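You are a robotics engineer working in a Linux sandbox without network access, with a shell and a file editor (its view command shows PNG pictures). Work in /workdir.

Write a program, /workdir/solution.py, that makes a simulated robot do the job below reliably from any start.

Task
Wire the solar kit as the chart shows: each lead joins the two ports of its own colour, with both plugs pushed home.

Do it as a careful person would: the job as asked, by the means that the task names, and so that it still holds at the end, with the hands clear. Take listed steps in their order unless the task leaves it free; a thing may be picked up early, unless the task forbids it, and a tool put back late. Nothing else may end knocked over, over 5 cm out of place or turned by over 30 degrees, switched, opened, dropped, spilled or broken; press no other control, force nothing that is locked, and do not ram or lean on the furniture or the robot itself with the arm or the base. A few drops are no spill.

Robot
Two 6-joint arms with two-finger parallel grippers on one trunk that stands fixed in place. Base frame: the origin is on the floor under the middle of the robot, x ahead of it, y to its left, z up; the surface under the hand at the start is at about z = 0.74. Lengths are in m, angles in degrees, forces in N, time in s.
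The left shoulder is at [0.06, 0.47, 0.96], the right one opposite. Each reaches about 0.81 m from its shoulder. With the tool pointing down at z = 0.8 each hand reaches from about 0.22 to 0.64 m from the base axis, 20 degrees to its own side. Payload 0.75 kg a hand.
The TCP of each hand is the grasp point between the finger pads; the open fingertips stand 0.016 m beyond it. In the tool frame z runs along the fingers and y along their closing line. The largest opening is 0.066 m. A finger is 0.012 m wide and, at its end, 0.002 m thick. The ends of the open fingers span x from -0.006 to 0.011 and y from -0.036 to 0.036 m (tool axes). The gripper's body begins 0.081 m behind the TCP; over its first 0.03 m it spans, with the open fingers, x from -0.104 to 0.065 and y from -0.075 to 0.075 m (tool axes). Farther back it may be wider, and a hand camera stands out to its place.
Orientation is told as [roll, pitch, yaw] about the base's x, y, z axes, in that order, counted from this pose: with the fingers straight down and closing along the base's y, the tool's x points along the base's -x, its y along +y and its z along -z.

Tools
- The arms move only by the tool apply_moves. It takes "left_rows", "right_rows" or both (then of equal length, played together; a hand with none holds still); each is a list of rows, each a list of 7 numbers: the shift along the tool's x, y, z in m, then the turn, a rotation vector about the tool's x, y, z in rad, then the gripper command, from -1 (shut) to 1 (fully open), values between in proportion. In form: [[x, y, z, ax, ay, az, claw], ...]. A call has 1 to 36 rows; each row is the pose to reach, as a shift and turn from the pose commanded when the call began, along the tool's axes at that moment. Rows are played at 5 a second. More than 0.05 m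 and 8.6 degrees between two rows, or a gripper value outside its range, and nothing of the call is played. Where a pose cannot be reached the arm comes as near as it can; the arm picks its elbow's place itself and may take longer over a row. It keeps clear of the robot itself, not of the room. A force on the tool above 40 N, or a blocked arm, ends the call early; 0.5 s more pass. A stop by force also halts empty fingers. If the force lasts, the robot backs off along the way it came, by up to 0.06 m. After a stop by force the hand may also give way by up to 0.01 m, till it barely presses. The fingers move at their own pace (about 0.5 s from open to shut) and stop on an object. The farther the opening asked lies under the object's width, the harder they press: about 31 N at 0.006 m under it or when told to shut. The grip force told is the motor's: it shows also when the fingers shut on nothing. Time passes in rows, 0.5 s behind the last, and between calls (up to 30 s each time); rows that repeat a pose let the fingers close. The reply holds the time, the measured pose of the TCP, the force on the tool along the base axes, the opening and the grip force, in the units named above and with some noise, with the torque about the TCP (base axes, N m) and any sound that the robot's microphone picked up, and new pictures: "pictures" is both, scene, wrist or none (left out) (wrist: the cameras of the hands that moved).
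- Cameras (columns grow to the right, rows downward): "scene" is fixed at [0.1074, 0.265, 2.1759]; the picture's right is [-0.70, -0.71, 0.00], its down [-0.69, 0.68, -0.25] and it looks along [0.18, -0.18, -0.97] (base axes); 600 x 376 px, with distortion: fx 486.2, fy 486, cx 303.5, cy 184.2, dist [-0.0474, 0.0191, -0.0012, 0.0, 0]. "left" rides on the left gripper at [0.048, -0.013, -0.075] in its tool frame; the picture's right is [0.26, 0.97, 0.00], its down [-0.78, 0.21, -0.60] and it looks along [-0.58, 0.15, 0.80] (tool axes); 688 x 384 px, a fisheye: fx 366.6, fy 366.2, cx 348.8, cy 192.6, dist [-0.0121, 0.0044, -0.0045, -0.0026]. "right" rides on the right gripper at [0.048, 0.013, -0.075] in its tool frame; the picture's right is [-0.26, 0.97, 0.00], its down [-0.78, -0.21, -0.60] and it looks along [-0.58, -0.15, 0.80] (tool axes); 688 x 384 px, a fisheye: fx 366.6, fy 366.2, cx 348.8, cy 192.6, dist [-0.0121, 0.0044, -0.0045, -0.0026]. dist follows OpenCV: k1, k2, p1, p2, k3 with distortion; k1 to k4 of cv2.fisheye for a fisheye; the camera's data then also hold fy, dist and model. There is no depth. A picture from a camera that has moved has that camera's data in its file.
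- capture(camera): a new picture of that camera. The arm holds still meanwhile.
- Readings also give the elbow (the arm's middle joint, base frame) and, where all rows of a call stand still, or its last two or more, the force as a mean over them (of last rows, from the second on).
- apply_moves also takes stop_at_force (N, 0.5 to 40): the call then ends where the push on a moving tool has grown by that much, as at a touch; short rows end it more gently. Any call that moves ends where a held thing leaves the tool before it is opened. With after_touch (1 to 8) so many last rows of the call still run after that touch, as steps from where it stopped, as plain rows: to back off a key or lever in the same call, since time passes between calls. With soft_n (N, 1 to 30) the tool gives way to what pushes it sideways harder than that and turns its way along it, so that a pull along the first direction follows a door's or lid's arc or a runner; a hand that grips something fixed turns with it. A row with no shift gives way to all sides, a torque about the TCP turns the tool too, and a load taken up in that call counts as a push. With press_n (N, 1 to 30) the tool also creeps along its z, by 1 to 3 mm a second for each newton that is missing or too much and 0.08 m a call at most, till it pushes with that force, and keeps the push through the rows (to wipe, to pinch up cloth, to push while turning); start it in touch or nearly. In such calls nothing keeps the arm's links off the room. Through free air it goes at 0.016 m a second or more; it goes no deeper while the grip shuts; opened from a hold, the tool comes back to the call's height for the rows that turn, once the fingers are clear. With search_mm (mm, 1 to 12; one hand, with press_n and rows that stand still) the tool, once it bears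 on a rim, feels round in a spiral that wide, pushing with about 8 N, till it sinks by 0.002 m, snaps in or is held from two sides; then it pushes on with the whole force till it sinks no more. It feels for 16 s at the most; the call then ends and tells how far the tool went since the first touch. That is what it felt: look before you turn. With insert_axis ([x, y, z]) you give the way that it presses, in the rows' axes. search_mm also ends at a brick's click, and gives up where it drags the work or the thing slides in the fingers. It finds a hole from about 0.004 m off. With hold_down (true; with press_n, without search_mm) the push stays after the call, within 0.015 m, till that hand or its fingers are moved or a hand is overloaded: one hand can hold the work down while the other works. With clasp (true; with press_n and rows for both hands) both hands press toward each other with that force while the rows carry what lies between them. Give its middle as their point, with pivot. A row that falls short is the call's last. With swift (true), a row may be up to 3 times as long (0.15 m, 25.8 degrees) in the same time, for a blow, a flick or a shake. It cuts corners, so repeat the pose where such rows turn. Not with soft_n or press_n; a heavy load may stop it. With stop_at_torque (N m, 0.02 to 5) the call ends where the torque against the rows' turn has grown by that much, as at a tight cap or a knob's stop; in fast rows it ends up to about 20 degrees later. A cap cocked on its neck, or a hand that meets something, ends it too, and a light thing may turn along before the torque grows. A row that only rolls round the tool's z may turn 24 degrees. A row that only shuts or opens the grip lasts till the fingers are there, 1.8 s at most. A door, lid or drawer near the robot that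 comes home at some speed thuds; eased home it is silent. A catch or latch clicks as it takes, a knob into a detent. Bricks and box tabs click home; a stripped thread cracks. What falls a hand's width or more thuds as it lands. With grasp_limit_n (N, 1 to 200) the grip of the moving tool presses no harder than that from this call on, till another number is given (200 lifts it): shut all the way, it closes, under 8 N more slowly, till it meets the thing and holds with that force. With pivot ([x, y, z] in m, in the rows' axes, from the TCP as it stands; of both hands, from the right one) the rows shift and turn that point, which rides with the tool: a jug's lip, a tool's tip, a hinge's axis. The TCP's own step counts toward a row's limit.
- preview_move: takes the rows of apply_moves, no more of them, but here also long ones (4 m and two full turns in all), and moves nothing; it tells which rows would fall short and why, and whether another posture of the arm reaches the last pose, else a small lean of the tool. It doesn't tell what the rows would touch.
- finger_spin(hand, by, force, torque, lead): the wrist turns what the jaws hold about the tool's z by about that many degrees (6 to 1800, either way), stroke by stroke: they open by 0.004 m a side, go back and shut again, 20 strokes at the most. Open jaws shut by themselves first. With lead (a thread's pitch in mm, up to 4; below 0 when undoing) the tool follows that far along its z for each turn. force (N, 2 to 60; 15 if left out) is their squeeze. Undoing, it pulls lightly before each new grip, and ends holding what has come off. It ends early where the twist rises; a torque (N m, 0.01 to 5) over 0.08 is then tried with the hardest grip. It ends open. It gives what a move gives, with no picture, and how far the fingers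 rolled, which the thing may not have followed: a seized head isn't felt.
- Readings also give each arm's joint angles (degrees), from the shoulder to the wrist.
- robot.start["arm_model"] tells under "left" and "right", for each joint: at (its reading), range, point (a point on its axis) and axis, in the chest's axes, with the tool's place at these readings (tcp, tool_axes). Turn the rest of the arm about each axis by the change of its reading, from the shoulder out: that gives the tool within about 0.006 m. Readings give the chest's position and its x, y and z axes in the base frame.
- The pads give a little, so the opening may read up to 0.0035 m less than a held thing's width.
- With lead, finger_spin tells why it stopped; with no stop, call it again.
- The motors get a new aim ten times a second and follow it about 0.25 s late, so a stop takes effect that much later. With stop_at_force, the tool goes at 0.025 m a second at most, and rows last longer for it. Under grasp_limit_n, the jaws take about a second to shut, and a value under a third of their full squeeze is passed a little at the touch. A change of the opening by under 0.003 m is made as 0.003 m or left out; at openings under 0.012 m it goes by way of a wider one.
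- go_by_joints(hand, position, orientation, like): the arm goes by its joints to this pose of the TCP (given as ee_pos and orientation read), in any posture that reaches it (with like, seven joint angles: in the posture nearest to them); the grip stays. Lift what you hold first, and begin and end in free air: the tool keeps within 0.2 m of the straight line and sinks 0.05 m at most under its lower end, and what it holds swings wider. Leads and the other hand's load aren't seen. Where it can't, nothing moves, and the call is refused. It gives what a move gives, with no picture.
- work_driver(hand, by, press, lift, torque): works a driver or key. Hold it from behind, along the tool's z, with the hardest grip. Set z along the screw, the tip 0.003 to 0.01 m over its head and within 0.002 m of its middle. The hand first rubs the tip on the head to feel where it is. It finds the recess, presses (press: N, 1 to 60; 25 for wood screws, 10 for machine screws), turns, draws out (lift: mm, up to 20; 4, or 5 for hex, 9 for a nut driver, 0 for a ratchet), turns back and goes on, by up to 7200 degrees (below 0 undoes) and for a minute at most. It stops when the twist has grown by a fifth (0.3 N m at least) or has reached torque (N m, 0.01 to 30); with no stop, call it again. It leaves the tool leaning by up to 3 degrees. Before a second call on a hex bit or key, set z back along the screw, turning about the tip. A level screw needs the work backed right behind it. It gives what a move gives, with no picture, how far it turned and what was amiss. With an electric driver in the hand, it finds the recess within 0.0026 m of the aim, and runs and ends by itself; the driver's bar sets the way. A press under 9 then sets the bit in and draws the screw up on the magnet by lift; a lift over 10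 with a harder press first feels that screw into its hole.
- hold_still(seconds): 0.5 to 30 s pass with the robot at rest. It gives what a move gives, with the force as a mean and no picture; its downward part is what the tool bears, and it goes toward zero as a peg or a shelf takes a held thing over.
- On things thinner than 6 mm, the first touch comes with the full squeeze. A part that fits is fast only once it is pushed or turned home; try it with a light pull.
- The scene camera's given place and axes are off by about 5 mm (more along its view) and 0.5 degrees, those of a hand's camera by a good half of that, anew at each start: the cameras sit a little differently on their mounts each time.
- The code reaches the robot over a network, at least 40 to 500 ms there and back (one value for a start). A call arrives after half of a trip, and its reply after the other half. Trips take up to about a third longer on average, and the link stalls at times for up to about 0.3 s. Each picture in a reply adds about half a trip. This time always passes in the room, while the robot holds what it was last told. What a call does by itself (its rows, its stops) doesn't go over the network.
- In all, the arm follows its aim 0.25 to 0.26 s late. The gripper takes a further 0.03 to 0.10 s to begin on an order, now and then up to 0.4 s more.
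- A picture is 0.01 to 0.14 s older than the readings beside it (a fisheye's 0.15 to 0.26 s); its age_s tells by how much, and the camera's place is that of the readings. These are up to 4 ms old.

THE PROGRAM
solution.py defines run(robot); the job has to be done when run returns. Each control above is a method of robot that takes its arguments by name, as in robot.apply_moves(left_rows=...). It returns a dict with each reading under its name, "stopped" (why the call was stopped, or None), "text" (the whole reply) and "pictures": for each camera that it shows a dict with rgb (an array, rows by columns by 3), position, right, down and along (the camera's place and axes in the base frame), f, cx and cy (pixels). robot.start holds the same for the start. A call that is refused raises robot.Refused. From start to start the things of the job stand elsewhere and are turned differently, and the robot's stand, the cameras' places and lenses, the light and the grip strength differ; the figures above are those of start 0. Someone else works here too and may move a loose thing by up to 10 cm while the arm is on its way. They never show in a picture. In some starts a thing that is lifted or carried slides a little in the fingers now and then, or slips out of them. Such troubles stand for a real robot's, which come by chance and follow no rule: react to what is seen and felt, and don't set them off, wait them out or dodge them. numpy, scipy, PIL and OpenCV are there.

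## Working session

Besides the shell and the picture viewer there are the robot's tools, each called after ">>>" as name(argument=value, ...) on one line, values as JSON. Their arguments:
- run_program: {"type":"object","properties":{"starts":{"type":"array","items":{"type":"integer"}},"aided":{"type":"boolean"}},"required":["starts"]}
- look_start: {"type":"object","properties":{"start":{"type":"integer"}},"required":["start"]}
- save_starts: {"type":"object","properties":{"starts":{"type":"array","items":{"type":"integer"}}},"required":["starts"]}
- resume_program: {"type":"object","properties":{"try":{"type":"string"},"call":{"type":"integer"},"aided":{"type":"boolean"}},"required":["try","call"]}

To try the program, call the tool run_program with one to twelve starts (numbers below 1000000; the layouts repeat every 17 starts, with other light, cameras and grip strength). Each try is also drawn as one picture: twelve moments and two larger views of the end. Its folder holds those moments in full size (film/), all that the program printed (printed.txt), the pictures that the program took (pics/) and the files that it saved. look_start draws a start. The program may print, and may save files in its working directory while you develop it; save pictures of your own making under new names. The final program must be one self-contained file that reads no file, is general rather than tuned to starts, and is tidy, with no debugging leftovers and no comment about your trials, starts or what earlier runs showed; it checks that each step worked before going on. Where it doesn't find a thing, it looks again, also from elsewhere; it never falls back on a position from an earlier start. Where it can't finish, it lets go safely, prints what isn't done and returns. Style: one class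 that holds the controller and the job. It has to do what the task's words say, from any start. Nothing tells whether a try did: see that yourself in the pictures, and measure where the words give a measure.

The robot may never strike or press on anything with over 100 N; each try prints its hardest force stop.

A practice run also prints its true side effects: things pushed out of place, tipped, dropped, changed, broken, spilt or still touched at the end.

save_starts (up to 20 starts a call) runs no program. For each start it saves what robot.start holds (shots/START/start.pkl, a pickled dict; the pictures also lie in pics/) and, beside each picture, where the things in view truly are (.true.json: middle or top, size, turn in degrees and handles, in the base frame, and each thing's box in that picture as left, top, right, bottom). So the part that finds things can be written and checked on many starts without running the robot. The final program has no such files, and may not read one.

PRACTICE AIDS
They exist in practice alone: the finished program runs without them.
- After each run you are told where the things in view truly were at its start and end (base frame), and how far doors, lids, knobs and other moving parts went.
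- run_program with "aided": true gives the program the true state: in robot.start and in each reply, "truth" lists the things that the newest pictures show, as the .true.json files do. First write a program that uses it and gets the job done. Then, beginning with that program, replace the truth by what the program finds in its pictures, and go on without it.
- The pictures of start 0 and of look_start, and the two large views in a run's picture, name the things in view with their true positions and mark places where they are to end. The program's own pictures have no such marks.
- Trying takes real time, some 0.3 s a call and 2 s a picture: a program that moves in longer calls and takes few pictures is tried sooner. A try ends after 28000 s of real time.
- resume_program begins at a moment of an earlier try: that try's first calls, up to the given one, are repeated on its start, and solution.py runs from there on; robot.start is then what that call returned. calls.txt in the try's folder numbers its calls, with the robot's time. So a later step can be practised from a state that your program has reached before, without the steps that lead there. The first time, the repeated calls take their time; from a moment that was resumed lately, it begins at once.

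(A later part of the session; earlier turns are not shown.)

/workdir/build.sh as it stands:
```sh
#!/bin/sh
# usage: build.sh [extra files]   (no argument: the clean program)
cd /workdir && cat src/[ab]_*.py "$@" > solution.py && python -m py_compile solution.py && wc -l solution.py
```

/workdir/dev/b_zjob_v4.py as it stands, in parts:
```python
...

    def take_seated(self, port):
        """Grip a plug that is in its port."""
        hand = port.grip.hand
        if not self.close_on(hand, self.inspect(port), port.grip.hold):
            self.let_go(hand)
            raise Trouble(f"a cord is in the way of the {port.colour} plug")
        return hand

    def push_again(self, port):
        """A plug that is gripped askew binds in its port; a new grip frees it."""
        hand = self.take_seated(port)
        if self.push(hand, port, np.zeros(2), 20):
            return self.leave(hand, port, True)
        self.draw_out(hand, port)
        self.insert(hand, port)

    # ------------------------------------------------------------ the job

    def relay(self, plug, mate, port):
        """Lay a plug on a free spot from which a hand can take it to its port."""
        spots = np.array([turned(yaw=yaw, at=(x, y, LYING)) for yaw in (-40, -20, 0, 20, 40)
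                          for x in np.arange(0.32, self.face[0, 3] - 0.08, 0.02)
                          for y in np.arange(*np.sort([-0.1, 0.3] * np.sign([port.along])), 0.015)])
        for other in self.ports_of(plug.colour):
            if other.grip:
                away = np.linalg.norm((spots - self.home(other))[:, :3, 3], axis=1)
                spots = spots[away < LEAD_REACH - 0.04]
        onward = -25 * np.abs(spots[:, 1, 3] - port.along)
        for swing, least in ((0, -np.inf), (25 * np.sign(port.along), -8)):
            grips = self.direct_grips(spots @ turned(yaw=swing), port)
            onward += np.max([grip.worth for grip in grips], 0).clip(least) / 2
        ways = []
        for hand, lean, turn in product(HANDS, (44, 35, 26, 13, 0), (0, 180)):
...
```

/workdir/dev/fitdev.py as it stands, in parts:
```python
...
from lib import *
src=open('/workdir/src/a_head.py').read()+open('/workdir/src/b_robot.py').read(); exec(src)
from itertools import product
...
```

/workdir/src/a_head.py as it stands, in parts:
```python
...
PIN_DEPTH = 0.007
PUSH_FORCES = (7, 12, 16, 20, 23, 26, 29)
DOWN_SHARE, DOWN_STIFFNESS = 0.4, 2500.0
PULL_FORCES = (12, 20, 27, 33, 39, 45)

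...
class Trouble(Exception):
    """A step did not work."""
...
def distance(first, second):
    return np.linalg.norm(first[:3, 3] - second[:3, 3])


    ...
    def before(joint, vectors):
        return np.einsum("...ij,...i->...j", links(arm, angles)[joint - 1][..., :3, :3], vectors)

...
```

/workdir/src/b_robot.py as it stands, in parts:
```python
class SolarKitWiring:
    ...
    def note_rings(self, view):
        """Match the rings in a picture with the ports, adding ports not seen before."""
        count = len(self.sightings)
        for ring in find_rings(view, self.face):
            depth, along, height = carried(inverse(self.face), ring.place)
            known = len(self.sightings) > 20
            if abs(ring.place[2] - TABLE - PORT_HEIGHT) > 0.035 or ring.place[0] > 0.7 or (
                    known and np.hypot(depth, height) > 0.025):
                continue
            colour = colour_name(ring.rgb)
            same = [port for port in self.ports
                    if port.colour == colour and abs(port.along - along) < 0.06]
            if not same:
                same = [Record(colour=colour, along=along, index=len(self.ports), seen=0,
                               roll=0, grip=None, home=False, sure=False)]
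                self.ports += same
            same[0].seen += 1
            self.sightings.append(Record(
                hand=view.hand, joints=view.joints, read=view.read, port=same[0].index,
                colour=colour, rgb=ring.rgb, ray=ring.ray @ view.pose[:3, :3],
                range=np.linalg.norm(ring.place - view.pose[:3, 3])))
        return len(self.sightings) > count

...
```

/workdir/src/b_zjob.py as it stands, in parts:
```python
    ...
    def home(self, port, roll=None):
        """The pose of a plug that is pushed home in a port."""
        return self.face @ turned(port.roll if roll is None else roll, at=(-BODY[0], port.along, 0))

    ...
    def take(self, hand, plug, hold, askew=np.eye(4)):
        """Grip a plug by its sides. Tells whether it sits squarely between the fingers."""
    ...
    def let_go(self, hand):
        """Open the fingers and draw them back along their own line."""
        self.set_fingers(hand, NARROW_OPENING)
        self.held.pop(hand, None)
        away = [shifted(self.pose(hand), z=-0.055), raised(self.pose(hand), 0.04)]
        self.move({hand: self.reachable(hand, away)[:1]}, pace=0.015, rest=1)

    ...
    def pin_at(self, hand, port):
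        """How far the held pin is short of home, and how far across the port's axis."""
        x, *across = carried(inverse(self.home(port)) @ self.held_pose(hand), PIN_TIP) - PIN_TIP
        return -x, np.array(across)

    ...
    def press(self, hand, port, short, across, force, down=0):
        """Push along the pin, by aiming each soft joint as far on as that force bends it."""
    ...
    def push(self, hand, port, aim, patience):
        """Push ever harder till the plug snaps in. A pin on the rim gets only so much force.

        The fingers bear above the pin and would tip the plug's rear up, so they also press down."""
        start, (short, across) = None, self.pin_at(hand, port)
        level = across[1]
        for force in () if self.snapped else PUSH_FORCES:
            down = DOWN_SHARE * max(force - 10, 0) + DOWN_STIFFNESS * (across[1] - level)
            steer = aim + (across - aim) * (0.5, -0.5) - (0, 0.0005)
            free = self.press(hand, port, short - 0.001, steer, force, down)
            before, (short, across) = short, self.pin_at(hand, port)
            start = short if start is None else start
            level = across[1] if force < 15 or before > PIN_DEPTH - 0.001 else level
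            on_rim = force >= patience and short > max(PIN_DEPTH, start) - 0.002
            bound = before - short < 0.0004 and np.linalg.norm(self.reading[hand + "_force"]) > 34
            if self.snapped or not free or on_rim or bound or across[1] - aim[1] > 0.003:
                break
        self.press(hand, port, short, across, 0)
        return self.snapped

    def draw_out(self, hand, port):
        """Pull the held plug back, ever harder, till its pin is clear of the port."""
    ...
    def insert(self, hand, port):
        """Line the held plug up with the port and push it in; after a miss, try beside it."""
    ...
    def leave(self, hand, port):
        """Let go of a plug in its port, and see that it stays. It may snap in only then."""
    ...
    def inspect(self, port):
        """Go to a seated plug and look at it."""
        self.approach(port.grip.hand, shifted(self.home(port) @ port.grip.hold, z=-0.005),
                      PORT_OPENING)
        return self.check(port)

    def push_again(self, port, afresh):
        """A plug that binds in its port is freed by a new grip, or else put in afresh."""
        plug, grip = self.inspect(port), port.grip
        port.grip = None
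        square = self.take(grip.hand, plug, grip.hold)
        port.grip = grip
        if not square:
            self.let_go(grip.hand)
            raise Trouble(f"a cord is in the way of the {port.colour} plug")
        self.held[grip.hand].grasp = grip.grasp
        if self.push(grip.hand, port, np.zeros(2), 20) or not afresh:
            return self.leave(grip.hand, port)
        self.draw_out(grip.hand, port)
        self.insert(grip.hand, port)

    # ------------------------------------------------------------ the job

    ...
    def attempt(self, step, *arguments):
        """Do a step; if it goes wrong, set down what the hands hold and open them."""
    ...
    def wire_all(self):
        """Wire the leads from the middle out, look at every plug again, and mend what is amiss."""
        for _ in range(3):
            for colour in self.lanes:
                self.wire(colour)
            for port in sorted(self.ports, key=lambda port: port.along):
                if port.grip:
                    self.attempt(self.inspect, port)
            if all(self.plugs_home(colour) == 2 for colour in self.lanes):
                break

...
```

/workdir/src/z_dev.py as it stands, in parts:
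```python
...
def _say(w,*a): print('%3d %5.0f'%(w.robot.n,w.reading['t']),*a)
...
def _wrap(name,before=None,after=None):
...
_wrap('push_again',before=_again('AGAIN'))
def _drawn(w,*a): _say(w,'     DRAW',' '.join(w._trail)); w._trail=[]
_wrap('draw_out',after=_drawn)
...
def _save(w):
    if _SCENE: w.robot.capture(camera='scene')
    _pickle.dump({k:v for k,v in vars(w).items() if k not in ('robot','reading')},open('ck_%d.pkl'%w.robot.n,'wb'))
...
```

```bash
cd /workdir && python - <<'EOF'
p='src/b_zjob.py'; s=open(p).read()
old=s[s.index('    def push_again(self, port, afresh):'):s.index('    # ------------------------------------------------------------ the job')]
new='''    def take_seated(self, port):
        """Look at a seated plug and grip it as before. Tells the hand that holds it."""
        plug, grip = self.inspect(port), port.grip
        port.grip = None
        square = self.take(grip.hand, plug, grip.hold)
        port.grip = grip
        if not square:
            self.let_go(grip.hand)
            raise Trouble(f"a cord is in the way of the {port.colour} plug")
        self.held[grip.hand].grasp = grip.grasp
        return grip.hand

    def push_again(self, port, afresh):
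        """A plug that binds in its port is freed by a new grip, or else put in afresh."""
        hand = self.take_seated(port)
        if self.push(hand, port, np.zeros(2), 20) or not afresh:
            return self.leave(hand, port)
        self.draw_out(hand, port)
        self.insert(hand, port)

    def firm_up(self, port):
        """Press a seated plug once more, since a tug on its cord can draw it back a little."""
        hand = self.take_seated(port)
        self.snapped = port.home
        for force in (port.force / 2, port.force):
            short, across = self.pin_at(hand, port)
            if not self.press(hand, port, short - 0.001, across, force, DOWN_SHARE * force / 2):
                break
        self.press(hand, port, *self.pin_at(hand, port), 0)
        self.leave(hand, port)

'''
s=s.replace(old,new)
s=s.replace('''            before, (short, across) = short, self.pin_at(hand, port)
            start = short''','''            before, (short, across) = short, self.pin_at(hand, port)
            port.force = min(force, FIRMING_FORCE)
            start = short''')
s=s.replace('''                    self.attempt(self.inspect, port)''','''                    self.attempt(self.firm_up, port)''')
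open(p,'w').write(s)
p='src/a_head.py'; s=open(p).read()
s=s.replace('''PUSH_FORCES = (7, 12, 16, 20, 23, 26, 29)
''','''PUSH_FORCES = (7, 12, 16, 20, 23, 26, 29)
FIRMING_FORCE = 23
''')
open(p,'w').write(s)
p='src/b_robot.py'; s=open(p).read()
s=s.replace("roll=0, grip=None, home=False, sure=False)]","roll=0, force=FIRMING_FORCE, grip=None, home=False, sure=False)]")
open(p,'w').write(s)
p='src/z_dev.py'; s=open(p).read()
s=s.replace("def _drawn(","""def _depth(w,port):
    T=[t for t in w.robot.truth if t['name']==port.colour+' plug' and np.linalg.norm(t['centre']-w.home(port)[:3,3])<0.02]
    return 'x%d/%d/%d'%(round(T[0]['centre'][0]*1000),T[0]['yaw'],T[0]['tilt']) if T else 'x?'
def _firm(w,port):
    if not getattr(w,'_firming',0): w._firming=1; _save(w)
    w._port=port; w._trail=[]
_wrap('firm_up',before=_firm,after=lambda w,r,port:_say(w,'FIRMED',port.colour,'%.0f'%(port.along*1000),port.force,w._was,'->',_depth(w,port)))
_wrap('inspect',after=lambda w,r,port:setattr(w,'_was',_depth(w,port)+' seen %.1f'%(1000*distance(r.pose,w.home(port)))))
def _drawn(""")
open(p,'w').write(s)
EOF
./build.sh src/z_dev.py; python -c "import ast;ast.parse(open('/workdir/solution.py').read())"; cat dev/sum.sh
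```

```text
1675 solution.py
#!/bin/sh
# sum.sh RUN... : only what is out of the ordinary
for r in "$@"; do echo "== $r"; python - runs/$r*/log.txt <<'PY'
import sys,re
L=open(sys.argv[1]).read().split('\n'); out=[]; carries=[]
for i,l in enumerate(L):
    s=l.replace('stopped in row','row').replace(' (left hand)','').replace(' (right hand)','')
    if ' CARRY ' in l and not any('ADVANCE' in x for x in L[:i]): p=l.split(); carries.append(p[3][0]+p[4][0].upper()+'>'+re.search(r'to \[\s*\S+\s+(\S+)\.\]',l).group(1)); continue
    if ' INSERT ' in l: ins=' '.join(l.split()[3:6])
    if ' push ' in l:
        if 'snap' in l and 'force' not in l: continue
        out.append(l[:4]+ins+' '+' '.join(s.split()[3:][-9:])[-150:]); continue
    if re.match(r'\s*\d+\s+\d+ (WIRED|PICK|INSERT|== ADV|  scan|  sweep|CAL)',l) or ' fit ' in l or ' DRAW' in l or not l.strip() or l.startswith('Sat') and 'cpu' not in l or l.startswith('Sun') and 'cpu' not in l: continue
    if 'set_fingers' in l and "['" not in l and '["' not in l: continue
    out.append(re.sub(r'\s+',' ',s)[:170])
print(len(carries),' '.join(carries)); print('\n'.join(out))
PY
done
```

>>> run_program(starts=[113,104,108,101,114,105], aided=true)

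```text
start 113: the program ran to its end; ended at 1778 s after 1164 calls; force stops 4, the hardest at 40 N; side effects: none; picture: runs/028_start113/film.png
truly, at the start (base frame, m): yellow lead middle [0.337, 0.234, 0.745]; yellow plug middle [0.46, 0.27, 0.747], turned -84.0 degrees; yellow plug middle [0.463, 0.21, 0.747], turned -87.0 degrees; red lead middle [0.347, -0.085, 0.744]; red plug middle [0.47, -0.122, 0.747], turned -121.0 degrees; red plug middle [0.439, -0.174, 0.747], turned -117.0 degrees; white lead middle [0.316, -0.081, 0.745]; white plug middle [0.422, -0.007, 0.747], turned -72.0 degrees; white plug middle [0.444, -0.066, 0.747], turned -68.0 degrees; orange lead middle [0.35, -0.403, 0.744]; orange plug middle [0.477, -0.398, 0.747], turned -101.0 degrees; orange plug middle [0.467, -0.457, 0.747], turned -103.0 degrees; green lead middle [0.303, 0.295, 0.745]; green plug middle [0.404, 0.374, 0.747], turned -64.0 degrees; green plug middle [0.43, 0.32, 0.747], turned -68.0 degrees; blue lead middle [0.335, -0.327, 0.744]
truly, at the end (base frame, m): yellow lead middle [0.417, 0.245, 0.762]; yellow plug middle [0.52, 0.385, 0.782], turned -90.0 degrees; yellow plug middle [0.52, 0.108, 0.782], turned -90.0 degrees; red lead middle [0.405, 0.175, 0.76]; red plug middle [0.52, 0.277, 0.782], turned -90.0 degrees; red plug middle [0.52, 0.072, 0.782], turned -90.0 degrees; white lead middle [0.4, 0.111, 0.759]; white plug middle [0.52, 0.185, 0.782], turned -90.0 degrees; white plug middle [0.519, 0.036, 0.781], turned -90.0 degrees; orange lead middle [0.402, -0.088, 0.759]; orange plug middle [0.519, 0.0, 0.781], turned -89.0 degrees; orange plug middle [0.52, -0.175, 0.782], turned -90.0 degrees; green lead middle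 [0.407, -0.149, 0.759]; green plug middle [0.519, -0.037, 0.781], turned -90.0 degrees; green plug middle [0.52, -0.255, 0.782], turned -144.0 degrees; blue lead middle [0.414, -0.205, 0.763]
wired 14 t 1778 steps 17

start 104: the program ran to its end; ended at 1451 s after 807 calls; force stops 7, the hardest at 40 N; side effects: none; picture: runs/028_start104/film.png
truly, at the start (base frame, m): yellow lead middle [0.34, 0.295, 0.744]; yellow plug middle [0.463, 0.278, 0.747], turned -108.0 degrees; yellow plug middle [0.449, 0.222, 0.747], turned -112.0 degrees; red lead middle [0.306, -0.159, 0.744]; red plug middle [0.429, -0.122, 0.747], turned -86.0 degrees; red plug middle [0.433, -0.182, 0.747], turned -86.0 degrees; white lead middle [0.348, -0.022, 0.743]; white plug middle [0.447, 0.049, 0.747], turned -67.0 degrees; white plug middle [0.461, 0.037, 0.747], turned -54.0 degrees; orange lead middle [0.305, -0.33, 0.743]; orange plug middle [0.431, -0.355, 0.747], turned -115.0 degrees; orange plug middle [0.406, -0.41, 0.747], turned -115.0 degrees; green lead middle [0.367, 0.384, 0.744]; green plug middle [0.492, 0.423, 0.747], turned -87.0 degrees; green plug middle [0.493, 0.363, 0.747], turned -89.0 degrees; blue lead middle [0.345, -0.208, 0.743]
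truly, at the end (base frame, m): yellow lead middle [0.416, 0.246, 0.763]; yellow plug middle [0.52, 0.385, 0.782], turned -90.0 degrees; yellow plug middle [0.52, 0.108, 0.782], turned -90.0 degrees; red lead middle [0.405, 0.175, 0.76]; red plug middle [0.52, 0.277, 0.782], turned -90.0 degrees; red plug middle [0.519, 0.072, 0.782], turned -89.0 degrees; white lead middle [0.4, 0.111, 0.759]; white plug middle [0.52, 0.185, 0.782], turned -89.0 degrees; white plug middle [0.52, 0.036, 0.782], turned -89.0 degrees; orange lead middle [0.402, -0.088, 0.759]; orange plug middle [0.52, 0.0, 0.782], turned -90.0 degrees; orange plug middle [0.52, -0.175, 0.782], turned -90.0 degrees; green lead middle [0.406, -0.146, 0.76]; green plug middle [0.519, -0.036, 0.782], turned -89.0 degrees; green plug middle [0.52, -0.255, 0.782], turned -90.0 degrees; blue lead middle [0.414, -0.203, 0.761]
wired 14 t 1450 steps 14

start 108: the program ran to its end; ended at 1422 s after 904 calls; force stops 9, the hardest at 40 N; side effects: none; picture: runs/028_start108/film.png
truly, at the start (base frame, m): yellow lead middle [0.357, 0.308, 0.743]; yellow plug middle [0.486, 0.304, 0.747], turned -105.0 degrees; yellow plug middle [0.47, 0.246, 0.747], turned -105.0 degrees; red lead middle [0.343, -0.179, 0.743]; red plug middle [0.444, -0.099, 0.747], turned -65.0 degrees; red plug middle [0.469, -0.154, 0.747], turned -65.0 degrees; white lead middle [0.3, 0.018, 0.743]; white plug middle [0.427, 0.035, 0.747], turned -93.0 degrees; white plug middle [0.423, -0.024, 0.747], turned -97.0 degrees; orange lead middle [0.328, -0.415, 0.743]; orange plug middle [0.441, -0.353, 0.747], turned -75.0 degrees; orange plug middle [0.457, -0.411, 0.747], turned -75.0 degrees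; green lead middle [0.317, 0.404, 0.743]; green plug middle [0.443, 0.431, 0.747], turned -91.0 degrees; green plug middle [0.442, 0.371, 0.747], turned -91.0 degrees; blue lead middle [0.295, -0.314, 0.743]
truly, at the end (base frame, m): yellow lead middle [0.417, 0.246, 0.763]; yellow plug middle [0.52, 0.385, 0.782], turned -89.0 degrees; yellow plug middle [0.52, 0.108, 0.782], turned -89.0 degrees; red lead middle [0.405, 0.175, 0.76]; red plug middle [0.519, 0.277, 0.781], turned -90.0 degrees; red plug middle [0.52, 0.072, 0.782], turned -89.0 degrees; white lead middle [0.4, 0.111, 0.759]; white plug middle [0.52, 0.185, 0.782], turned -89.0 degrees; white plug middle [0.52, 0.036, 0.782], turned -89.0 degrees; orange lead middle [0.402, -0.089, 0.758]; orange plug middle [0.52, 0.0, 0.782], turned -90.0 degrees; orange plug middle [0.52, -0.175, 0.782], turned -90.0 degrees; green lead middle [0.406, -0.146, 0.76]; green plug middle [0.519, -0.036, 0.782], turned -89.0 degrees; green plug middle [0.52, -0.255, 0.782], turned -90.0 degrees; blue lead middle [0.414, -0.204, 0.761]
wired 14 t 1422 steps 14

start 101: the program ran to its end; ended at 1514 s after 930 calls; force stops 7, the hardest at 40 N; side effects: none; picture: runs/028_start101/film.png
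truly, at the start (base frame, m): yellow lead middle [0.349, 0.181, 0.744]; yellow plug middle [0.456, 0.263, 0.747], turned -65.0 degrees; yellow plug middle [0.468, 0.203, 0.747], turned -63.0 degrees; red lead middle [0.356, -0.133, 0.743]; red plug middle [0.474, -0.083, 0.747], turned -81.0 degrees; red plug middle [0.484, -0.143, 0.747], turned -81.0 degrees; white lead middle [0.339, 0.022, 0.743]; white plug middle [0.465, 0.05, 0.747], turned -91.0 degrees; white plug middle [0.464, -0.01, 0.747], turned -91.0 degrees; orange lead middle [0.335, -0.424, 0.743]; orange plug middle [0.457, -0.384, 0.747], turned -85.0 degrees; orange plug middle [0.462, -0.443, 0.747], turned -85.0 degrees; green lead middle [0.294, 0.389, 0.743]; green plug middle [0.416, 0.429, 0.747], turned -85.0 degrees; green plug middle [0.421, 0.37, 0.747], turned -85.0 degrees; blue lead middle [0.264, -0.269, 0.743]
truly, at the end (base frame, m): yellow lead middle [0.417, 0.247, 0.762]; yellow plug middle [0.52, 0.385, 0.782], turned -90.0 degrees; yellow plug middle [0.52, 0.108, 0.782], turned -90.0 degrees; red lead middle [0.405, 0.176, 0.761]; red plug middle [0.52, 0.277, 0.782], turned -90.0 degrees; red plug middle [0.52, 0.072, 0.782], turned -90.0 degrees; white lead middle [0.4, 0.111, 0.759]; white plug middle [0.52, 0.185, 0.782], turned -90.0 degrees; white plug middle [0.52, 0.036, 0.782], turned -90.0 degrees; orange lead middle [0.402, -0.089, 0.758]; orange plug middle [0.52, 0.0, 0.782], turned -90.0 degrees; orange plug middle [0.52, -0.175, 0.782], turned -90.0 degrees; green lead middle [0.407, -0.147, 0.759]; green plug middle [0.519, -0.037, 0.782], turned -88.0 degrees; green plug middle [0.52, -0.255, 0.782], turned -90.0 degrees; blue lead middle [0.414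, -0.206, 0.761]
wired 14 t 1513 steps 14

start 114: the program ran to its end; ended at 1454 s after 899 calls; force stops 6, the hardest at 40 N; side effects: none; picture: runs/028_start114/film.png
truly, at the start (base frame, m): yellow lead middle [0.346, 0.273, 0.743]; yellow plug middle [0.471, 0.289, 0.747], turned -92.0 degrees; yellow plug middle [0.469, 0.23, 0.747], turned -97.0 degrees; red lead middle [0.316, -0.057, 0.745]; red plug middle [0.436, -0.096, 0.747], turned -121.0 degrees; red plug middle [0.411, -0.147, 0.747], turned -122.0 degrees; white lead middle [0.306, 0.008, 0.743]; white plug middle [0.431, 0.041, 0.747], turned -86.0 degrees; white plug middle [0.431, -0.015, 0.747], turned -90.0 degrees; orange lead middle [0.27, -0.374, 0.743]; orange plug middle [0.389, -0.325, 0.747], turned -81.0 degrees; orange plug middle [0.398, -0.385, 0.747], turned -81.0 degrees; green lead middle [0.35, 0.388, 0.743]; green plug middle [0.478, 0.398, 0.747], turned -99.0 degrees; green plug middle [0.469, 0.339, 0.747], turned -99.0 degrees; blue lead middle [0.346, -0.213, 0.743]
truly, at the end (base frame, m): yellow lead middle [0.417, 0.246, 0.763]; yellow plug middle [0.52, 0.385, 0.782], turned -90.0 degrees; yellow plug middle [0.52, 0.108, 0.782], turned -90.0 degrees; red lead middle [0.405, 0.176, 0.76]; red plug middle [0.52, 0.277, 0.782], turned -90.0 degrees; red plug middle [0.52, 0.072, 0.782], turned -90.0 degrees; white lead middle [0.4, 0.111, 0.759]; white plug middle [0.52, 0.185, 0.782], turned -89.0 degrees; white plug middle [0.52, 0.036, 0.782], turned -90.0 degrees; orange lead middle [0.402, -0.09, 0.759]; orange plug middle [0.52, 0.0, 0.782], turned -90.0 degrees; orange plug middle [0.52, -0.175, 0.782], turned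 -90.0 degrees; green lead middle [0.406, -0.146, 0.76]; green plug middle [0.52, -0.036, 0.782], turned -89.0 degrees; green plug middle [0.52, -0.255, 0.782], turned -90.0 degrees; blue lead middle [0.414, -0.204, 0.761]
wired 14 t 1454 steps 14

start 105: the program ran to its end; ended at 1712 s after 915 calls; force stops 5, the hardest at 40 N; side effects: none; picture: runs/028_start105/film.png
truly, at the start (base frame, m): yellow lead middle [0.313, 0.209, 0.744]; yellow plug middle [0.406, 0.295, 0.747], turned -60.0 degrees; yellow plug middle [0.437, 0.245, 0.747], turned -65.0 degrees; red lead middle [0.364, -0.097, 0.744]; red plug middle [0.485, -0.072, 0.747], turned -94.0 degrees; red plug middle [0.492, -0.128, 0.747], turned -91.0 degrees; white lead middle [0.351, -0.022, 0.744]; white plug middle [0.461, 0.046, 0.747], turned -71.0 degrees; white plug middle [0.479, -0.011, 0.747], turned -72.0 degrees; orange lead middle [0.345, -0.381, 0.744]; orange plug middle [0.474, -0.388, 0.747], turned -107.0 degrees; orange plug middle [0.455, -0.445, 0.747], turned -107.0 degrees; green lead middle [0.31, 0.336, 0.743]; green plug middle [0.417, 0.407, 0.747], turned -70.0 degrees; green plug middle [0.438, 0.351, 0.747], turned -70.0 degrees; blue lead middle [0.351, -0.31, 0.744]
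truly, at the end (base frame, m): yellow lead middle [0.417, 0.247, 0.762]; yellow plug middle [0.52, 0.385, 0.782], turned -90.0 degrees; yellow plug middle [0.52, 0.108, 0.782], turned -90.0 degrees; red lead middle [0.405, 0.175, 0.76]; red plug middle [0.519, 0.277, 0.782], turned -89.0 degrees; red plug middle [0.52, 0.072, 0.782], turned -90.0 degrees; white lead middle [0.4, 0.108, 0.76]; white plug middle [0.52, 0.185, 0.782], turned -90.0 degrees; white plug middle [0.52, 0.036, 0.782], turned -89.0 degrees; orange lead middle [0.402, -0.088, 0.759]; orange plug middle [0.52, 0.0, 0.782], turned -90.0 degrees; orange plug middle [0.52, -0.175, 0.782], turned -90.0 degrees; green lead middle [0.407, -0.145, 0.76]; green plug middle [0.52, -0.036, 0.782], turned -90.0 degrees; green plug middle [0.52, -0.255, 0.782], turned -90.0 degrees; blue lead middle [0.414, -0.205, 0.761]
wired 14 t 1711 steps 14
```

```bash
cd /workdir; for s in 113 104 108; do echo == $s; awk '/FIRMED/{f=1} {a[NR]=$0} END{for(i=1;i<=NR;i++) if(a[i]~/FIRMED/){print a[i]; for(j=i-1;j>i-8;j--) if(a[j]~/ push /){sub(/.*push/,"      ",a[j]); print a[j]; break}}}' runs/028_start$s/log.txt | sed -e 's/stopped in row . ([a-z]* hand): //' | cut -c1-170; done
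```

```text
== 113
1002  1555 FIRMED purple -414 20 x? seen 0.0 -> x?
       F10-2:-0.6(0.7,-0.4)[27] F20-4:-1.1(1.1,-1.0)[6]['force 40 N '] F0+0:-0.8(1.0,-1.0)[6]
1014  1570 FIRMED blue -340 20 x? seen 0.0 -> x?
       F10-2:-0.4(0.5,-0.0)[24] F20-4:-1.4(0.8,-0.4)[36] F0+0:-1.2(1.1,-0.4)[15]
1026  1585 FIRMED green -258 16 x519/-155/91 seen 0.8 -> x520/-143/91
       F8-2:-0.2(0.8,0.1)[25]t91/0 F16-3:-0.8(0.7,-0.2)[37]t91/0 F0+0:-0.4(0.8,-0.0)[19]t91/0
1038  1600 FIRMED orange -178 16 x520/-90/91 seen 0.3 -> x520/-90/90
       F8-2:0.0(0.9,-0.1)[31]t90/0 F16-3:-0.6(0.4,-0.2)[38]t90/0 F0+0:-0.2(0.7,-0.2)[21]t90/0
1050  1616 FIRMED purple -111 16 x? seen 1.4 -> x?
       F8-2:-0.0(1.0,-0.2)[26] F16-3:-0.4(0.8,-0.3)[30] F0+0:-0.0(0.9,-0.3)[13]
1062  1632 FIRMED blue -75 16 x? seen 0.4 -> x?
       F8-2:-0.4(0.5,-0.2)[29] F16-3:-0.8(0.5,-0.3)[28] F0+0:-0.3(0.8,-0.3)[14]
1075  1654 FIRMED green -39 16 x520/-90/91 seen 0.0 -> x519/-90/92
       F8-2:-0.1(-0.2,0.1)[25]t90/0 F16-3:-0.5(-0.4,0.3)[32]t91/0 F0+0:-0.3(-0.1,-0.7)[7]t92/-1
1088  1676 FIRMED orange -3 16 x518/-93/92 seen 3.7 -> x519/-89/91
       F8-2:2.4(0.0,0.1)[18]t92/-1 F16-3:2.0(0.1,0.1)[34]t92/-1 F0+0:2.6(0.6,0.1)[18]t92/-1
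1101  1699 FIRMED white 33 16 x519/-91/91 seen 0.5 -> x519/-89/91
       F8-2:0.4(-0.8,0.1)[35]t91/-1 F16-3:0.2(-0.5,0.1)[31]t91/-1 F0+0:0.3(-0.8,-0.1)[20]t91/-1
1113  1714 FIRMED red 69 20 x520/-90/90 seen 0.0 -> x520/-90/90
       F10-2:-0.3(-0.5,-0.1)[29]t90/0 F20-4:-0.2(-0.6,-0.1)[2]t90/0['force 40 N '] F0+0:-0.2(-0.7,-0.2)[4]t90/0
1125  1728 FIRMED yellow 105 12 x519/-90/90 seen 0.4 -> x520/-89/90
       F6-1:0.2(-1.2,-0.1)[21]t91/0 F12-2:0.2(-0.8,-0.6)[32]t90/0 F0+0:0.2(-0.9,-0.6)[16]t90/0
1137  1744 FIRMED white 183 16 x520/-90/90 seen 0.8 -> x520/-90/90
       F8-2:0.3(-0.7,-0.4)[25]t90/0 F16-3:0.2(-0.7,-0.4)[39]t90/0 F0+0:0.3(-0.8,-0.4)[11]t90/0
1149  1758 FIRMED red 274 20 x520/-89/90 seen 0.0 -> x520/-90/90
       F10-2:-0.4(-0.6,-0.1)[32]t90/0 F20-4:-1.0(-0.7,-0.2)[3]t90/0['force 40 N '] F0+0:-0.9(-0.7,-0.1)[14]t90/0
1161  1772 FIRMED yellow 382 20 x520/-89/89 seen 0.0 -> x520/-90/90
       F10-2:-0.1(-1.0,-0.3)[28]t90/0 F20-4:-0.5(-0.6,-0.7)[6]t90/0['force 40 N '] F0+0:-0.5(-0.7,-0.6)[15]t90/0
== 104
647  1191 FIRMED purple -414 23 x? seen 0.0 -> x?
       F11-2:-0.6(-0.1,-0.4)[29] F23-5:-1.0(-0.0,-0.9)[3]['force 40 N '] F0+0:-1.2(0.0,-1.2)[15]
659  1210 FIRMED blue -340 20 x? seen 0.0 -> x?
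       F10-2:-0.3(0.7,-0.2)[25] F20-4:-0.4(0.4,-0.2)[6]['force 40 N '] F0+0:-0.3(0.5,-0.0)[13]
671  1228 FIRMED green -258 16 x520/-91/90 seen 0.4 -> x520/-90/90
       F8-2:0.2(0.4,-0.4)[29]t90/0 F16-3:-0.2(0.1,-0.6)[36]t90/0 F0+0:-0.3(0.2,-0.1)[18]t90/0
683  1247 FIRMED orange -178 20 x520/-90/91 seen 0.6 -> x520/-90/90
       F10-2:0.2(0.2,-0.4)[26]t90/0 F20-4:0.2(-0.1,-0.1)[7]t90/0['force 40 N '] F0+0:0.1(-0.0,-0.1)[13]t90/0
695  1265 FIRMED purple -111 23 x? seen 1.0 -> x?
       F11-2:0.2(-0.1,-0.7)[28] F23-5:0.6(-0.3,-0.2)[4]['force 40 N '] F0+0:0.9(-0.3,0.2)[15]
707  1285 FIRMED blue -75 16 x? seen 0.0 -> x?
       F8-2:-0.5(0.2,-0.4)[28] F16-3:-1.0(-0.3,-0.8)[27] F0+0:-0.6(-0.2,-0.1)[14]
719  1304 FIRMED green -39 20 x520/-90/90 seen 1.3 -> x520/-90/90
       F10-2:0.5(0.1,-0.6)[22]t90/0 F20-4:0.0(-0.1,-1.0)[37]t90/0 F0+0:0.9(-0.2,0.2)[10]t90/0['force 40 N ']
731  1324 FIRMED orange -3 16 x519/-88/91 seen 0.9 -> x520/-90/90
       F8-2:0.2(0.1,-0.4)[30]t90/0 F16-3:-0.7(-0.5,-1.2)[25]t90/0 F0+0:0.1(-0.1,-0.2)[16]t90/0
744  1349 FIRMED white 33 20 x520/-90/90 seen 0.6 -> x520/-88/90
       F10-2:0.6(0.2,-0.6)[30]t90/0 F20-4:0.5(0.4,-0.3)[4]t90/0['force 40 N '] F0+0:0.4(0.3,-0.4)[5]t90/0
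756  1368 FIRMED red 69 20 x519/-90/90 seen 1.4 -> x519/-88/91
       F10-2:1.2(-0.1,-0.4)[33]t91/0 F20-4:1.2(0.3,-0.3)[3]t91/0['force 40 N '] F0+0:1.1(0.3,-0.3)[15]t91/0
768  1387 FIRMED yellow 105 16 x519/-90/90 seen 0.7 -> x520/-90/90
       F8-2:0.4(-0.1,-0.3)[26]t90/0 F16-3:-0.1(0.9,-0.7)[39]t90/0 F0+0:-0.1(0.6,-0.5)[13]t90/0
780  1406 FIRMED white 182 16 x519/-89/91 seen 1.5 -> x520/-89/91
       F8-2:1.1(0.1,-0.2)[25]t90/0 F16-3:0.7(0.7,-0.5)[31]t90/0 F0+0:0.6(0.6,-0.3)[15]t91/0
792  1424 FIRMED red 274 16 x520/-90/90 seen 0.7 -> x520/-90/90
       F8-2:0.3(0.9,-0.3)[23]t90/0 F16-3:0.2(1.1,-0.5)[34]t90/0 F0+0:0.2(1.1,-0.3)[13]t90/0
804  1444 FIRMED yellow 382 16 x519/-88/90 seen 1.4 -> x520/-90/90
       F8-2:0.7(0.4,-0.1)[22]t90/0 F16-3:-0.1(0.9,-0.4)[36]t90/0 F0+0:-0.1(0.9,-0.4)[15]t90/0
== 108
743  1194 FIRMED purple -413 16 x? seen 0.0 -> x?
       F8-2:-0.7(0.2,-0.2)[29] F16-3:-1.2(0.1,-0.4)[37] F0+0:-1.1(0.4,-0.5)[16]
755  1210 FIRMED blue -339 23 x? seen 0.5 -> x?
       F11-2:0.0(-0.1,-0.5)[29] F23-5:0.2(0.2,-0.5)[3]['force 40 N '] F0+0:0.2(0.1,-0.4)[10]
768  1231 FIRMED green -257 16 x519/-91/90 seen 1.3 -> x520/-90/90
       F8-2:0.9(0.1,-0.1)[23]t90/0 F16-3:0.3(-0.1,-0.0)[30]t90/0 F0+0:0.4(0.4,-0.3)[14]t90/0
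780  1247 FIRMED orange -177 23 x520/-90/91 seen 1.4 -> x520/-90/90
       F11-2:0.8(-0.4,0.1)[23]t90/0 F23-5:0.8(0.5,-0.2)[3]t90/0['force 40 N '] F0+0:0.6(0.6,-0.3)[13]t90/0
792  1264 FIRMED purple -109 20 x? seen 1.2 -> x?
       F10-2:0.2(-0.0,-0.3)[39] F20-4:-1.3(-0.7,-0.6)[35] F0+0:-1.0(0.4,-0.6)[12]
804  1280 FIRMED blue -74 23 x? seen 0.0 -> x?
       F11-2:-0.3(-0.0,-0.1)[28] F23-5:-0.1(0.5,-0.0)[8]['force 40 N '] F0+0:0.0(0.4,0.1)[18]
816  1295 FIRMED green -38 16 x520/-89/90 seen 1.5 -> x520/-90/90
       F8-2:1.1(-0.2,-0.3)[33]t90/0 F16-3:1.4(0.4,-0.1)[8]t91/0['force 40 N '] F0+0:1.4(0.3,-0.2)[25]t90/0
828  1312 FIRMED orange -1 16 x520/-89/91 seen 0.4 -> x520/-90/91
       F8-2:0.0(-0.2,-0.3)[31]t90/0 F16-3:0.1(0.3,-0.2)[6]t91/0['force 40 N '] F0+0:0.1(0.3,-0.3)[9]t91/0
841  1334 FIRMED white 35 23 x520/-91/90 seen 0.0 -> x520/-89/90
       F11-2:-0.5(0.8,-0.3)[34]t90/0 F23-5:-1.0(1.1,-0.4)[37]t90/0 F0+0:-0.3(0.6,0.1)[3]t90/0['force 40 N ']
853  1350 FIRMED red 71 23 x520/-90/90 seen 0.4 -> x520/-89/90
       F11-2:0.0(0.9,-0.3)[28]t90/0 F23-5:0.2(0.6,-0.0)[4]t90/0['force 40 N '] F0+0:0.3(0.7,0.0)[15]t90/0
865  1366 FIRMED yellow 107 23 x520/-90/90 seen 0.3 -> x520/-89/90
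       F11-2:-0.0(1.0,-0.3)[38]t90/0 F23-5:-0.1(0.7,-0.1)[3]t90/0['force 40 N '] F0+0:-0.1(0.8,-0.1)[19]t90/0
877  1383 FIRMED white 184 16 x520/-90/90 seen 0.0 -> x520/-89/91
       F8-2:-0.4(0.7,-0.3)[25]t91/0 F16-3:-0.5(0.9,-0.4)[34]t90/0 F0+0:-0.2(0.8,-0.1)[18]t91/0
889  1399 FIRMED red 276 20 x519/-90/91 seen 1.1 -> x519/-90/92
       F10-2:-0.1(0.8,-0.5)[31]t91/-1 F20-4:0.0(0.8,-0.4)[4]t91/-1['force 40 N '] F0+0:0.2(0.8,-0.3)[10]t92/-1
901  1416 FIRMED yellow 383 12 x519/-89/91 seen 0.7 -> x520/-89/91
       F6-1:-0.4(0.8,0.3)[18]t91/0 F12-2:-0.4(1.0,0.2)[27]t90/0 F0+0:-0.3(1.0,0.4)[11]t91/0
```

```bash
cd /workdir && grep -h FIRMED runs/028_*/log.txt | awk '{split($7,a,"/"); split($11,b,"/"); print a[1],"->",b[1]}' | sort | uniq -c; grep -c FIRMED runs/028_*/log.txt; for r in 113 104 108 101 114 105; do dev/sum.sh 028_start$r | grep -v "FIRMED" | awk '!/F0\+0/ || /F7/' | cut -c1-190; done
```

```text
      1 x518 -> x519
      4 x519 -> x519
     13 x519 -> x520
      1 x520 -> x519
     41 x520 -> x520
     24 x? -> x?
runs/028_start101/log.txt:14
runs/028_start104/log.txt:14
runs/028_start105/log.txt:14
runs/028_start108/log.txt:14
runs/028_start113/log.txt:14
runs/028_start114/log.txt:14
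== 028_start113
16 lG>477 lY>358 lP>240 rW>118 rO>-132 rB>-374 lR>-5 rR>-249 lP>2 rP>-493 rR>-6 lR>242 lG>477 lG>477 lG>478 lG>477
216 375 carry l P[ 446. 110. 1070.] miss[ 0. -1.8 0.6] F[-11. 13. -8.] op 2.6 ['heard: thud']
623 1022 REARRANGE green False
637 1034 CARRY left green at [388. 296.] 86 len 88 to [358. 53.] worth 10.0/19.1
799 1269 REARRANGE yellow True
813 1284 CARRY left yellow at [227. 356.] -8 len 242 to [235. 368.] worth 2.7/5.9
894 1405 REARRANGE purple True
908 1420 CARRY right purple at [ 233. -456.] -15 len 242 to [ 235. -481.] worth 5.9/6.3
All leads are wired.
Sat Jan 2 06:30:03 2027 cpu 111 wired 14
== 028_start104
8 rP>-495 lW>116 lG>-8 lY>365 lR>245 rO>-123 rB>-373 rG>-248
All leads are wired.
Sat Jan 2 06:18:10 2027 cpu 71 wired 14
== 028_start108
10 lG>489 lY>360 lR>248 rO>-130 rP>-488 rP>-491 lW>127 rB>-371 lG>4 rG>-246
the fingers did not get the purple cord alone
All leads are wired.
Sat Jan 2 06:19:00 2027 cpu 86 wired 14
== 028_start101
12 lR>489 rO>-129 rP>-479 rB>-368 lY>241 lW>131 lY>2 lR>249 lG>481 lY>364 lG>-1 rG>-248
All leads are wired.
Sat Jan 2 06:21:42 2027 cpu 85 wired 14
== 028_start114
10 rP>-488 lW>130 lY>489 lR>253 rO>-128 rB>-360 lG>4 rG>-242 lY>371 rG>-248
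the fingers did not get the green cord alone
All leads are wired.
Sat Jan 2 06:19:39 2027 cpu 88 wired 14
== 028_start105
12 lG>477 lY>357 lR>245 rO>-132 rB>-371 rP>-490 lW>120 lR>239 lW>127 lR>247 lG>0 rG>-253
215 455 carry l P[ 495. 121. 1072.] miss[ 0.3 -1. -0.4] F[-16. 11. -8.] op 2.5 ['heard: thud']
All leads are wired.
Sat Jan 2 06:24:03 2027 cpu 82 wired 14
```

```bash
cd /workdir && python dev/depths.py '028_*'; grep -v " fit \|set_fingers\|FIRMED" runs/028_start113/log.txt | cut -c1-200 | sed -n 1,110p
```

```text
028_start11 ('orange', 0) 536:14 537:18 538:20 616:19 1074:18 1083:19 1084:20 1087:19 [(538, 'snap'), (614, 'snap')]
(array([519, 520]), array([10, 54]))
Sat Jan  2 05:46:07 2027
 21    26 CAL 53 [531.8   0.  782. ] -0.03 yel382/4 red275/4 whi183/2 yel106/3 red70/4 whi33/3 ora-3/4 gre-39/3 blu-75/4 pur-111/5 ora-178/3 gre-258/4 blu-340/6 pur-414/4
 34    40   sweep ora(468,-428|211<) whi(428,-41|215<) gre(414,340|217<) red(452,-149|215<<<) blu(451,-295|216) yel(458,238|220<<) pur(397,113|214<)
 35    40 CARRY left green at [222. 251.] 26 len 242 to [237. 477.] worth 3.9/-54.5
 63    92   sweep ora(468,-428|210<) whi(441,-69|462<) gre(434,474|235) red(451,-148|214<<<) blu(451,-295|215<) yel(452,240|218<) pur(398,113|209)
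 64    92 CARRY left yellow at [243. 226.] 5 len 242 to [238. 358.] worth 6.4/1.0
 92   144   sweep ora(468,-429|211<) whi(441,-69|466<) gre(435,473|233) red(451,-150|215<<<) blu(452,-294|217<) yel(434,366|214*) pur(396,131|194)
 93   144 CARRY left purple at [209. 153.] -1 len 242 to [238. 240.] worth 5.3/-64.9
121   196   sweep ora(468,-428|210<) whi(441,-70|468<) gre(435,474|233) red(452,-150|216<<<) blu(452,-295|216<) yel(434,364|215*) pur(425,236|214)
122   196 CARRY right white at [ 234. -119.] 22 len 242 to [238. 118.] worth 5.1/-0.6
149   245   sweep ora(469,-427|213<) whi(449,102|218*<) gre(434,474|235) red(428,-2|214<) blu(451,-294|217) yel(434,366|214*) pur(425,236|215)
150   245 CARRY right orange at [ 263. -391.] -10 len 242 to [ 237. -132.] worth 9.7/9.0
179   303   sweep ora(434,-128|209*) whi(449,102|217*<) gre(434,473|235) red(428,-2|215<) blu(452,-305|216) yel(434,367|214*) pur(425,236|214)
180   303 CARRY right blue at [ 255. -370.] 17 len 242 to [ 237. -374.] worth 7.6/12.9
207   354   sweep ora(434,-128|211*) whi(449,101|218*<) gre(435,473|231) red(427,-1|215<<) blu(441,-360|217*) yel(434,365|214*) pur(424,238|214)
208   354 CARRY left red at [473. 189.] -107 len 242 to [236.  -5.] worth 7.0/-127.6
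216   375      carry l P[ 446.  110. 1070.] miss[ 0.  -1.8  0.6] F[-11.  13.  -8.] op 2.6 ['heard: thud']
236   405   sweep ora(434,-128|209*) whi(454,104|218*) gre(435,473|234) red(434,13|218) blu(440,-358|216*) yel(434,365|212*) pur(425,237|215)
237   405 CARRY right red at [241. -35.] 18 len 242 to [ 238. -249.] worth 8.6/-117.7
264   456   sweep ora(434,-128|210*) whi(455,103|218*) gre(435,473|235) red(433,-235|216) blu(440,-359|216*) yel(433,366|212*) pur(425,236|215)
265   456 CARRY left purple at [221. 271.] -9 len 242 to [236.   2.] worth 2.4/-25.1
292   507   sweep ora(434,-129|210*) whi(454,104|218*) gre(435,473|235) red(432,-233|215) blu(440,-359|216*) yel(434,366|213*) pur(437,11|209)
293   507 CARRY right purple at [232. -29.] 13 len 242 to [ 236. -493.] worth 2.8/25.8
320   560   sweep ora(434,-128|210*) whi(454,103|217*) gre(434,473|233) red(430,-230|215) blu(441,-359|217*) yel(433,365|213*) pur(434,-506|214*)
321   560 CARRY right red at [ 227. -243.] 6 len 242 to [234.  -6.] worth 4.6/-23.6
349   611   sweep ora(434,-129|210*) whi(455,103|218*) gre(435,473|233) red(437,-7|215) blu(441,-359|216*) yel(434,366|215*) pur(434,-506|213*)
350   611 CARRY left red at [234.  -4.] 2 len 242 to [239. 242.] worth 5.2/18.2
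377   656   sweep ora(434,-129|210*) whi(454,104|218*) gre(435,474|233) red(426,257|197*) blu(441,-360|216*) yel(434,365|214*) pur(434,-505|213*)
378   656 CARRY left green at [230. 472.] 2 len 242 to [236. 477.] worth 4.1/-142.3
405   699   sweep ora(435,-129|212*) whi(453,104|218*) gre(438,469|225) red(426,258|199*) blu(441,-359|217*) yel(434,367|213*) pur(434,-506|214*)
406   699 CARRY left green at [235. 477.] 1 len 242 to [238. 477.] worth 4.0/-146.1
434   744   sweep ora(434,-129|210*) whi(454,104|217*) gre(435,466|225) red(426,257|197*) blu(440,-359|216*) yel(434,365|214*) pur(434,-506|213*)
435   744 CARRY left green at [228. 489.] -5 len 242 to [237. 478.] worth 4.0/-143.1
463   788   sweep ora(434,-129|211*) whi(455,104|217*) gre(438,480|227) red(426,257|197*) blu(440,-360|215*) yel(434,365|215*) pur(434,-506|213*)
464   788 CARRY left green at [233. 478.] 3 len 242 to [238. 477.] worth 4.6/-143.3
492   833   sweep ora(434,-128|212*) whi(455,103|217*) gre(438,495|235) red(426,257|198*) blu(441,-359|216*) yel(435,367|215*) pur(434,-506|213*)
493   833 == ADVANCE orange 0
495   838   scan orange 0 [ 435. -128.] ora(435,-165,-0)1.00/0.00 ora(435,-92,-1)1.00/0.00
495   838 PICK right ora(435,-165,-0)1.00/0.00 lean 44 twist 0 worth 22.0
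501   848 INSERT right orange -178 roll 0 worth 12.0
514   864      push 16.1(-0.8,-0.6) 11.9(-1.2,0.5) 10.1(0.3,-0.4) 7.0(-0.2,0.0) F7-0:4.9(0.2,0.5)[17]t89/1 F12-1:0.6(0.2,0.1)[19]t89/0 F16-2:-2.5(0.0,-0.1)[28]t90/0['heard: snap'] F0+0:-2.0(0.6,-0.4)[
517   867 WIRED orange
518   867 == ADVANCE orange 0
520   870   scan orange 0 [445. -84.] ora(445,-84,14)1.00/0.00
520   870 PICK right ora(445,-84,14)1.00/0.00 lean 44 twist 0 worth 20.5
526   880 INSERT right orange -3 roll 10 worth 10.5
539   898      push 16.3(0.9,-0.9) 11.9(1.5,-0.2) 9.8(0.4,0.3) 7.1(0.4,-0.9) F7-0:3.8(-0.1,0.3)[23]t89/0 F12-1:0.4(-0.5,-0.0)[23]t89/0 F16-2:-2.3(-0.5,0.1)[28]t89/0['heard: snap'] F0+0:-1.8(-0.0,-0.0)
542   901 WIRED orange
543   901 == ADVANCE white 0
546   910   scan white 0 [455. 104.] whi(455,89,-2)1.00/0.00 whi(454,120,-5)1.00/0.00
546   910 PICK left whi(454,120,-5)1.00/0.00 lean 44 twist 0 worth 22.0
552   919 INSERT left white 182 roll 0 worth 12.0
565   936      push 16.7(-0.8,-0.3) 11.2(-0.8,-0.2) 9.5(0.6,-0.6) 7.8(-0.3,-0.8) F7-0:4.8(0.4,0.2)[15]t90/0 F12-1:2.0(0.6,0.0)[18]t90/0 F16-2:-0.7(0.8,0.3)[24]t90/0['heard: snap'] F0+0:-0.7(0.5,0.0)[8
568   939 WIRED white
569   939 == ADVANCE white 0
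571   943   scan white 0 [462.  85.] whi(462,85,-25)1.00/0.00
571   943 PICK left whi(462,85,-25)1.00/0.00 lean 44 twist 0 worth 22.0
577   952 INSERT left white 33 roll 0 worth 12.0
590   971      push 15.7(0.2,-0.4) 12.4(-0.4,-0.0) 10.2(0.4,-0.8) 7.6(0.4,-0.3) F7-0:5.3(0.3,-0.9)[20]t91/0 F12-1:2.3(0.6,-0.8)[23]t92/-1 F16-2:-0.6(0.6,-0.5)[27]t92/-1['heard: snap'] F0+0:-0.6(0.5,-0
593   974 WIRED white
594   974 == ADVANCE green 0
596   978   scan green 0 [439. 493.] gre(423,521,-5)1.00/0.00 gre(454,465,-5)1.00/0.00
596   978 PICK left gre(423,521,-5)1.00/0.00 lean 35 twist 0 worth 13.6
602   988 INSERT left green -39 roll -30 worth 7.5
615  1012      push 15.7(-0.3,-0.9) 13.0(-0.8,-0.4) 7.8(-0.1,1.0) 7.4(-0.6,-0.0) F7-0:5.7(0.6,-0.0)[18]t90/0 F12-1:3.4(1.0,0.1)[18]t90/0 F16-2:-1.4(0.7,0.2)[20]t90/0['heard: snap'] F0+0:-1.3(0.7,-0.3)
618  1015 WIRED green
619  1015 == ADVANCE green 0
621  1020   scan green 0 [398. 362.] gre(398,362,82)0.98/0.20
623  1022   scan green 0 [398. 364.] gre(398,364,83)0.98/0.23
623  1022 REARRANGE green False
636  1034   sweep gre(397,359|428) red(427,257|201*<) blu(440,-358|216*) yel(429,333|212*<) pur(433,-505|213*)
637  1034 CARRY left green at [388. 296.] 86 len 88 to [358.  53.] worth 10.0/19.1
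664  1074   sweep gre(390,113|237<) red(426,257|199*) blu(439,-360|216*) yel(430,332|212*) pur(433,-505|212*)
665  1074 == ADVANCE green 1
668  1084   scan green 0 [391. 117.] gre(391,117,92)1.00/0.00
668  1084 PICK right gre(391,117,92)1.00/0.00 lean 44 twist 0 worth 19.6
675  1098 INSERT right green -258 roll 0 worth 12.0
688  1118      push 15.1(0.2,0.8) 11.6(-0.1,-1.0) 9.2(-0.3,-0.0) 6.7(-0.7,-0.6) F7-0:4.7(0.4,0.2)[13]t89/1 F12-1:1.9(0.4,-0.2)[21]t89/0 F16-2:-1.7(0.5,-0.1)[20]t89/0['heard: snap'] F0+0:-1.7(0.6,-0.2)
691  1121 WIRED green
692  1121 == ADVANCE red 0
694  1124   scan red 0 [429. 259.] red(449,254,-2)0.98/0.00 red(409,263,157)0.89/0.16
694  1124 PICK left red(449,254,-2)0.98/0.00 lean 44 twist 0 worth 22.0
700  1134 INSERT left red 69 roll 0 worth 12.0
715  1157      push 16.0(-0.3,-0.6) 12.9(-1.0,-0.2) 9.6(-0.5,-0.9) 7.8(-1.3,-0.6) F7-0:6.8(-0.6,-0.1)[13]t89/0 F12-1:3.6(0.8,0.5)[19]t89/0 F16-2:1.1(0.7,0.8)[23]t89/0 F20-5:-1.8(0.7,0.4)[33]t90/0['hea
718  1160 WIRED red
719  1160 == ADVANCE red 0
721  1164   scan red 0 [420. 261.] red(420,261,48)1.00/0.00
721  1164 PICK left red(420,261,48)1.00/0.00 lean 44 twist 0 worth 22.0
727  1173 INSERT left red 274 roll 0 worth 12.0
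741  1191      push 15.8(0.3,-0.4) 12.3(-0.8,-0.1) 9.2(0.3,-0.5) 6.9(-0.0,-1.0) F7-0:5.0(0.3,-0.2)[16]t89/0 F12-1:3.0(0.5,-0.3)[24]t89/0 F16-2:0.9(0.6,-0.2)[27]t89/0 F20-4:-1.9(0.5,-0.4)[33]t89/0['hea
744  1194 WIRED red
745  1194 == ADVANCE blue 0
747  1196   scan blue 0 [ 440. -360.] blu(436,-388,4)1.00/0.00 blu(444,-332,4)1.00/0.00
747  1196 PICK right blu(444,-332,4)1.00/0.00 lean 40 twist 0 worth 21.4
753  1206 INSERT right blue -75 roll 0 worth 12.0
767  1229      push 15.6(0.5,0.1) 12.4(0.3,-0.8) 9.1(-0.1,0.0) 6.6(-0.1,-0.3) F7-0:4.7(-0.2,0.2)[20] F12-1:2.5(-0.2,-0.2)[21] F16-2:-1.0(-0.2,-0.3)[24]['heard: snap'] F0+0:-1.5(0.2,-0.2)[15]
770  1232 WIRED blue
771  1232 == ADVANCE blue 0
773  1235   scan blue 0 [ 428. -364.] blu(428,-364,-64)1.00/0.00
773  1235 PICK right blu(428,-364,-64)1.00/0.00 lean 47 twist 0 worth 21.6
779  1245 INSERT right blue -340 roll 0 worth 12.0
793  1263      push 15.4(-0.0,-0.2) 11.7(-0.2,-0.2) 10.4(0.5,-0.8) 6.8(-0.4,-0.3) F7-0:3.5(-0.5,1.0)[18] F12-1:0.9(0.3,-0.3)[19] F16-2:-0.7(0.2,-0.5)[26] F20-4:-3.6(-0.0,-0.4)[26]['heard: snap'] F0+0:
796  1266 WIRED blue
797  1266 == ADVANCE yellow 0
799  1269   scan yellow 0 [431. 332.] yel(430,341,-10)0.83/0.37 yel(433,324,2)0.96/0.41
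799  1269 REARRANGE yellow True
812  1284   sweep yel(429,333|211*) pur(433,-505|214*)
813  1284 CARRY left yellow at [227. 356.] -8 len 242 to [235. 368.] worth 2.7/5.9
841  1332   sweep yel(434,369|214*) pur(433,-505|214*)
842  1332 == ADVANCE yellow 1
```

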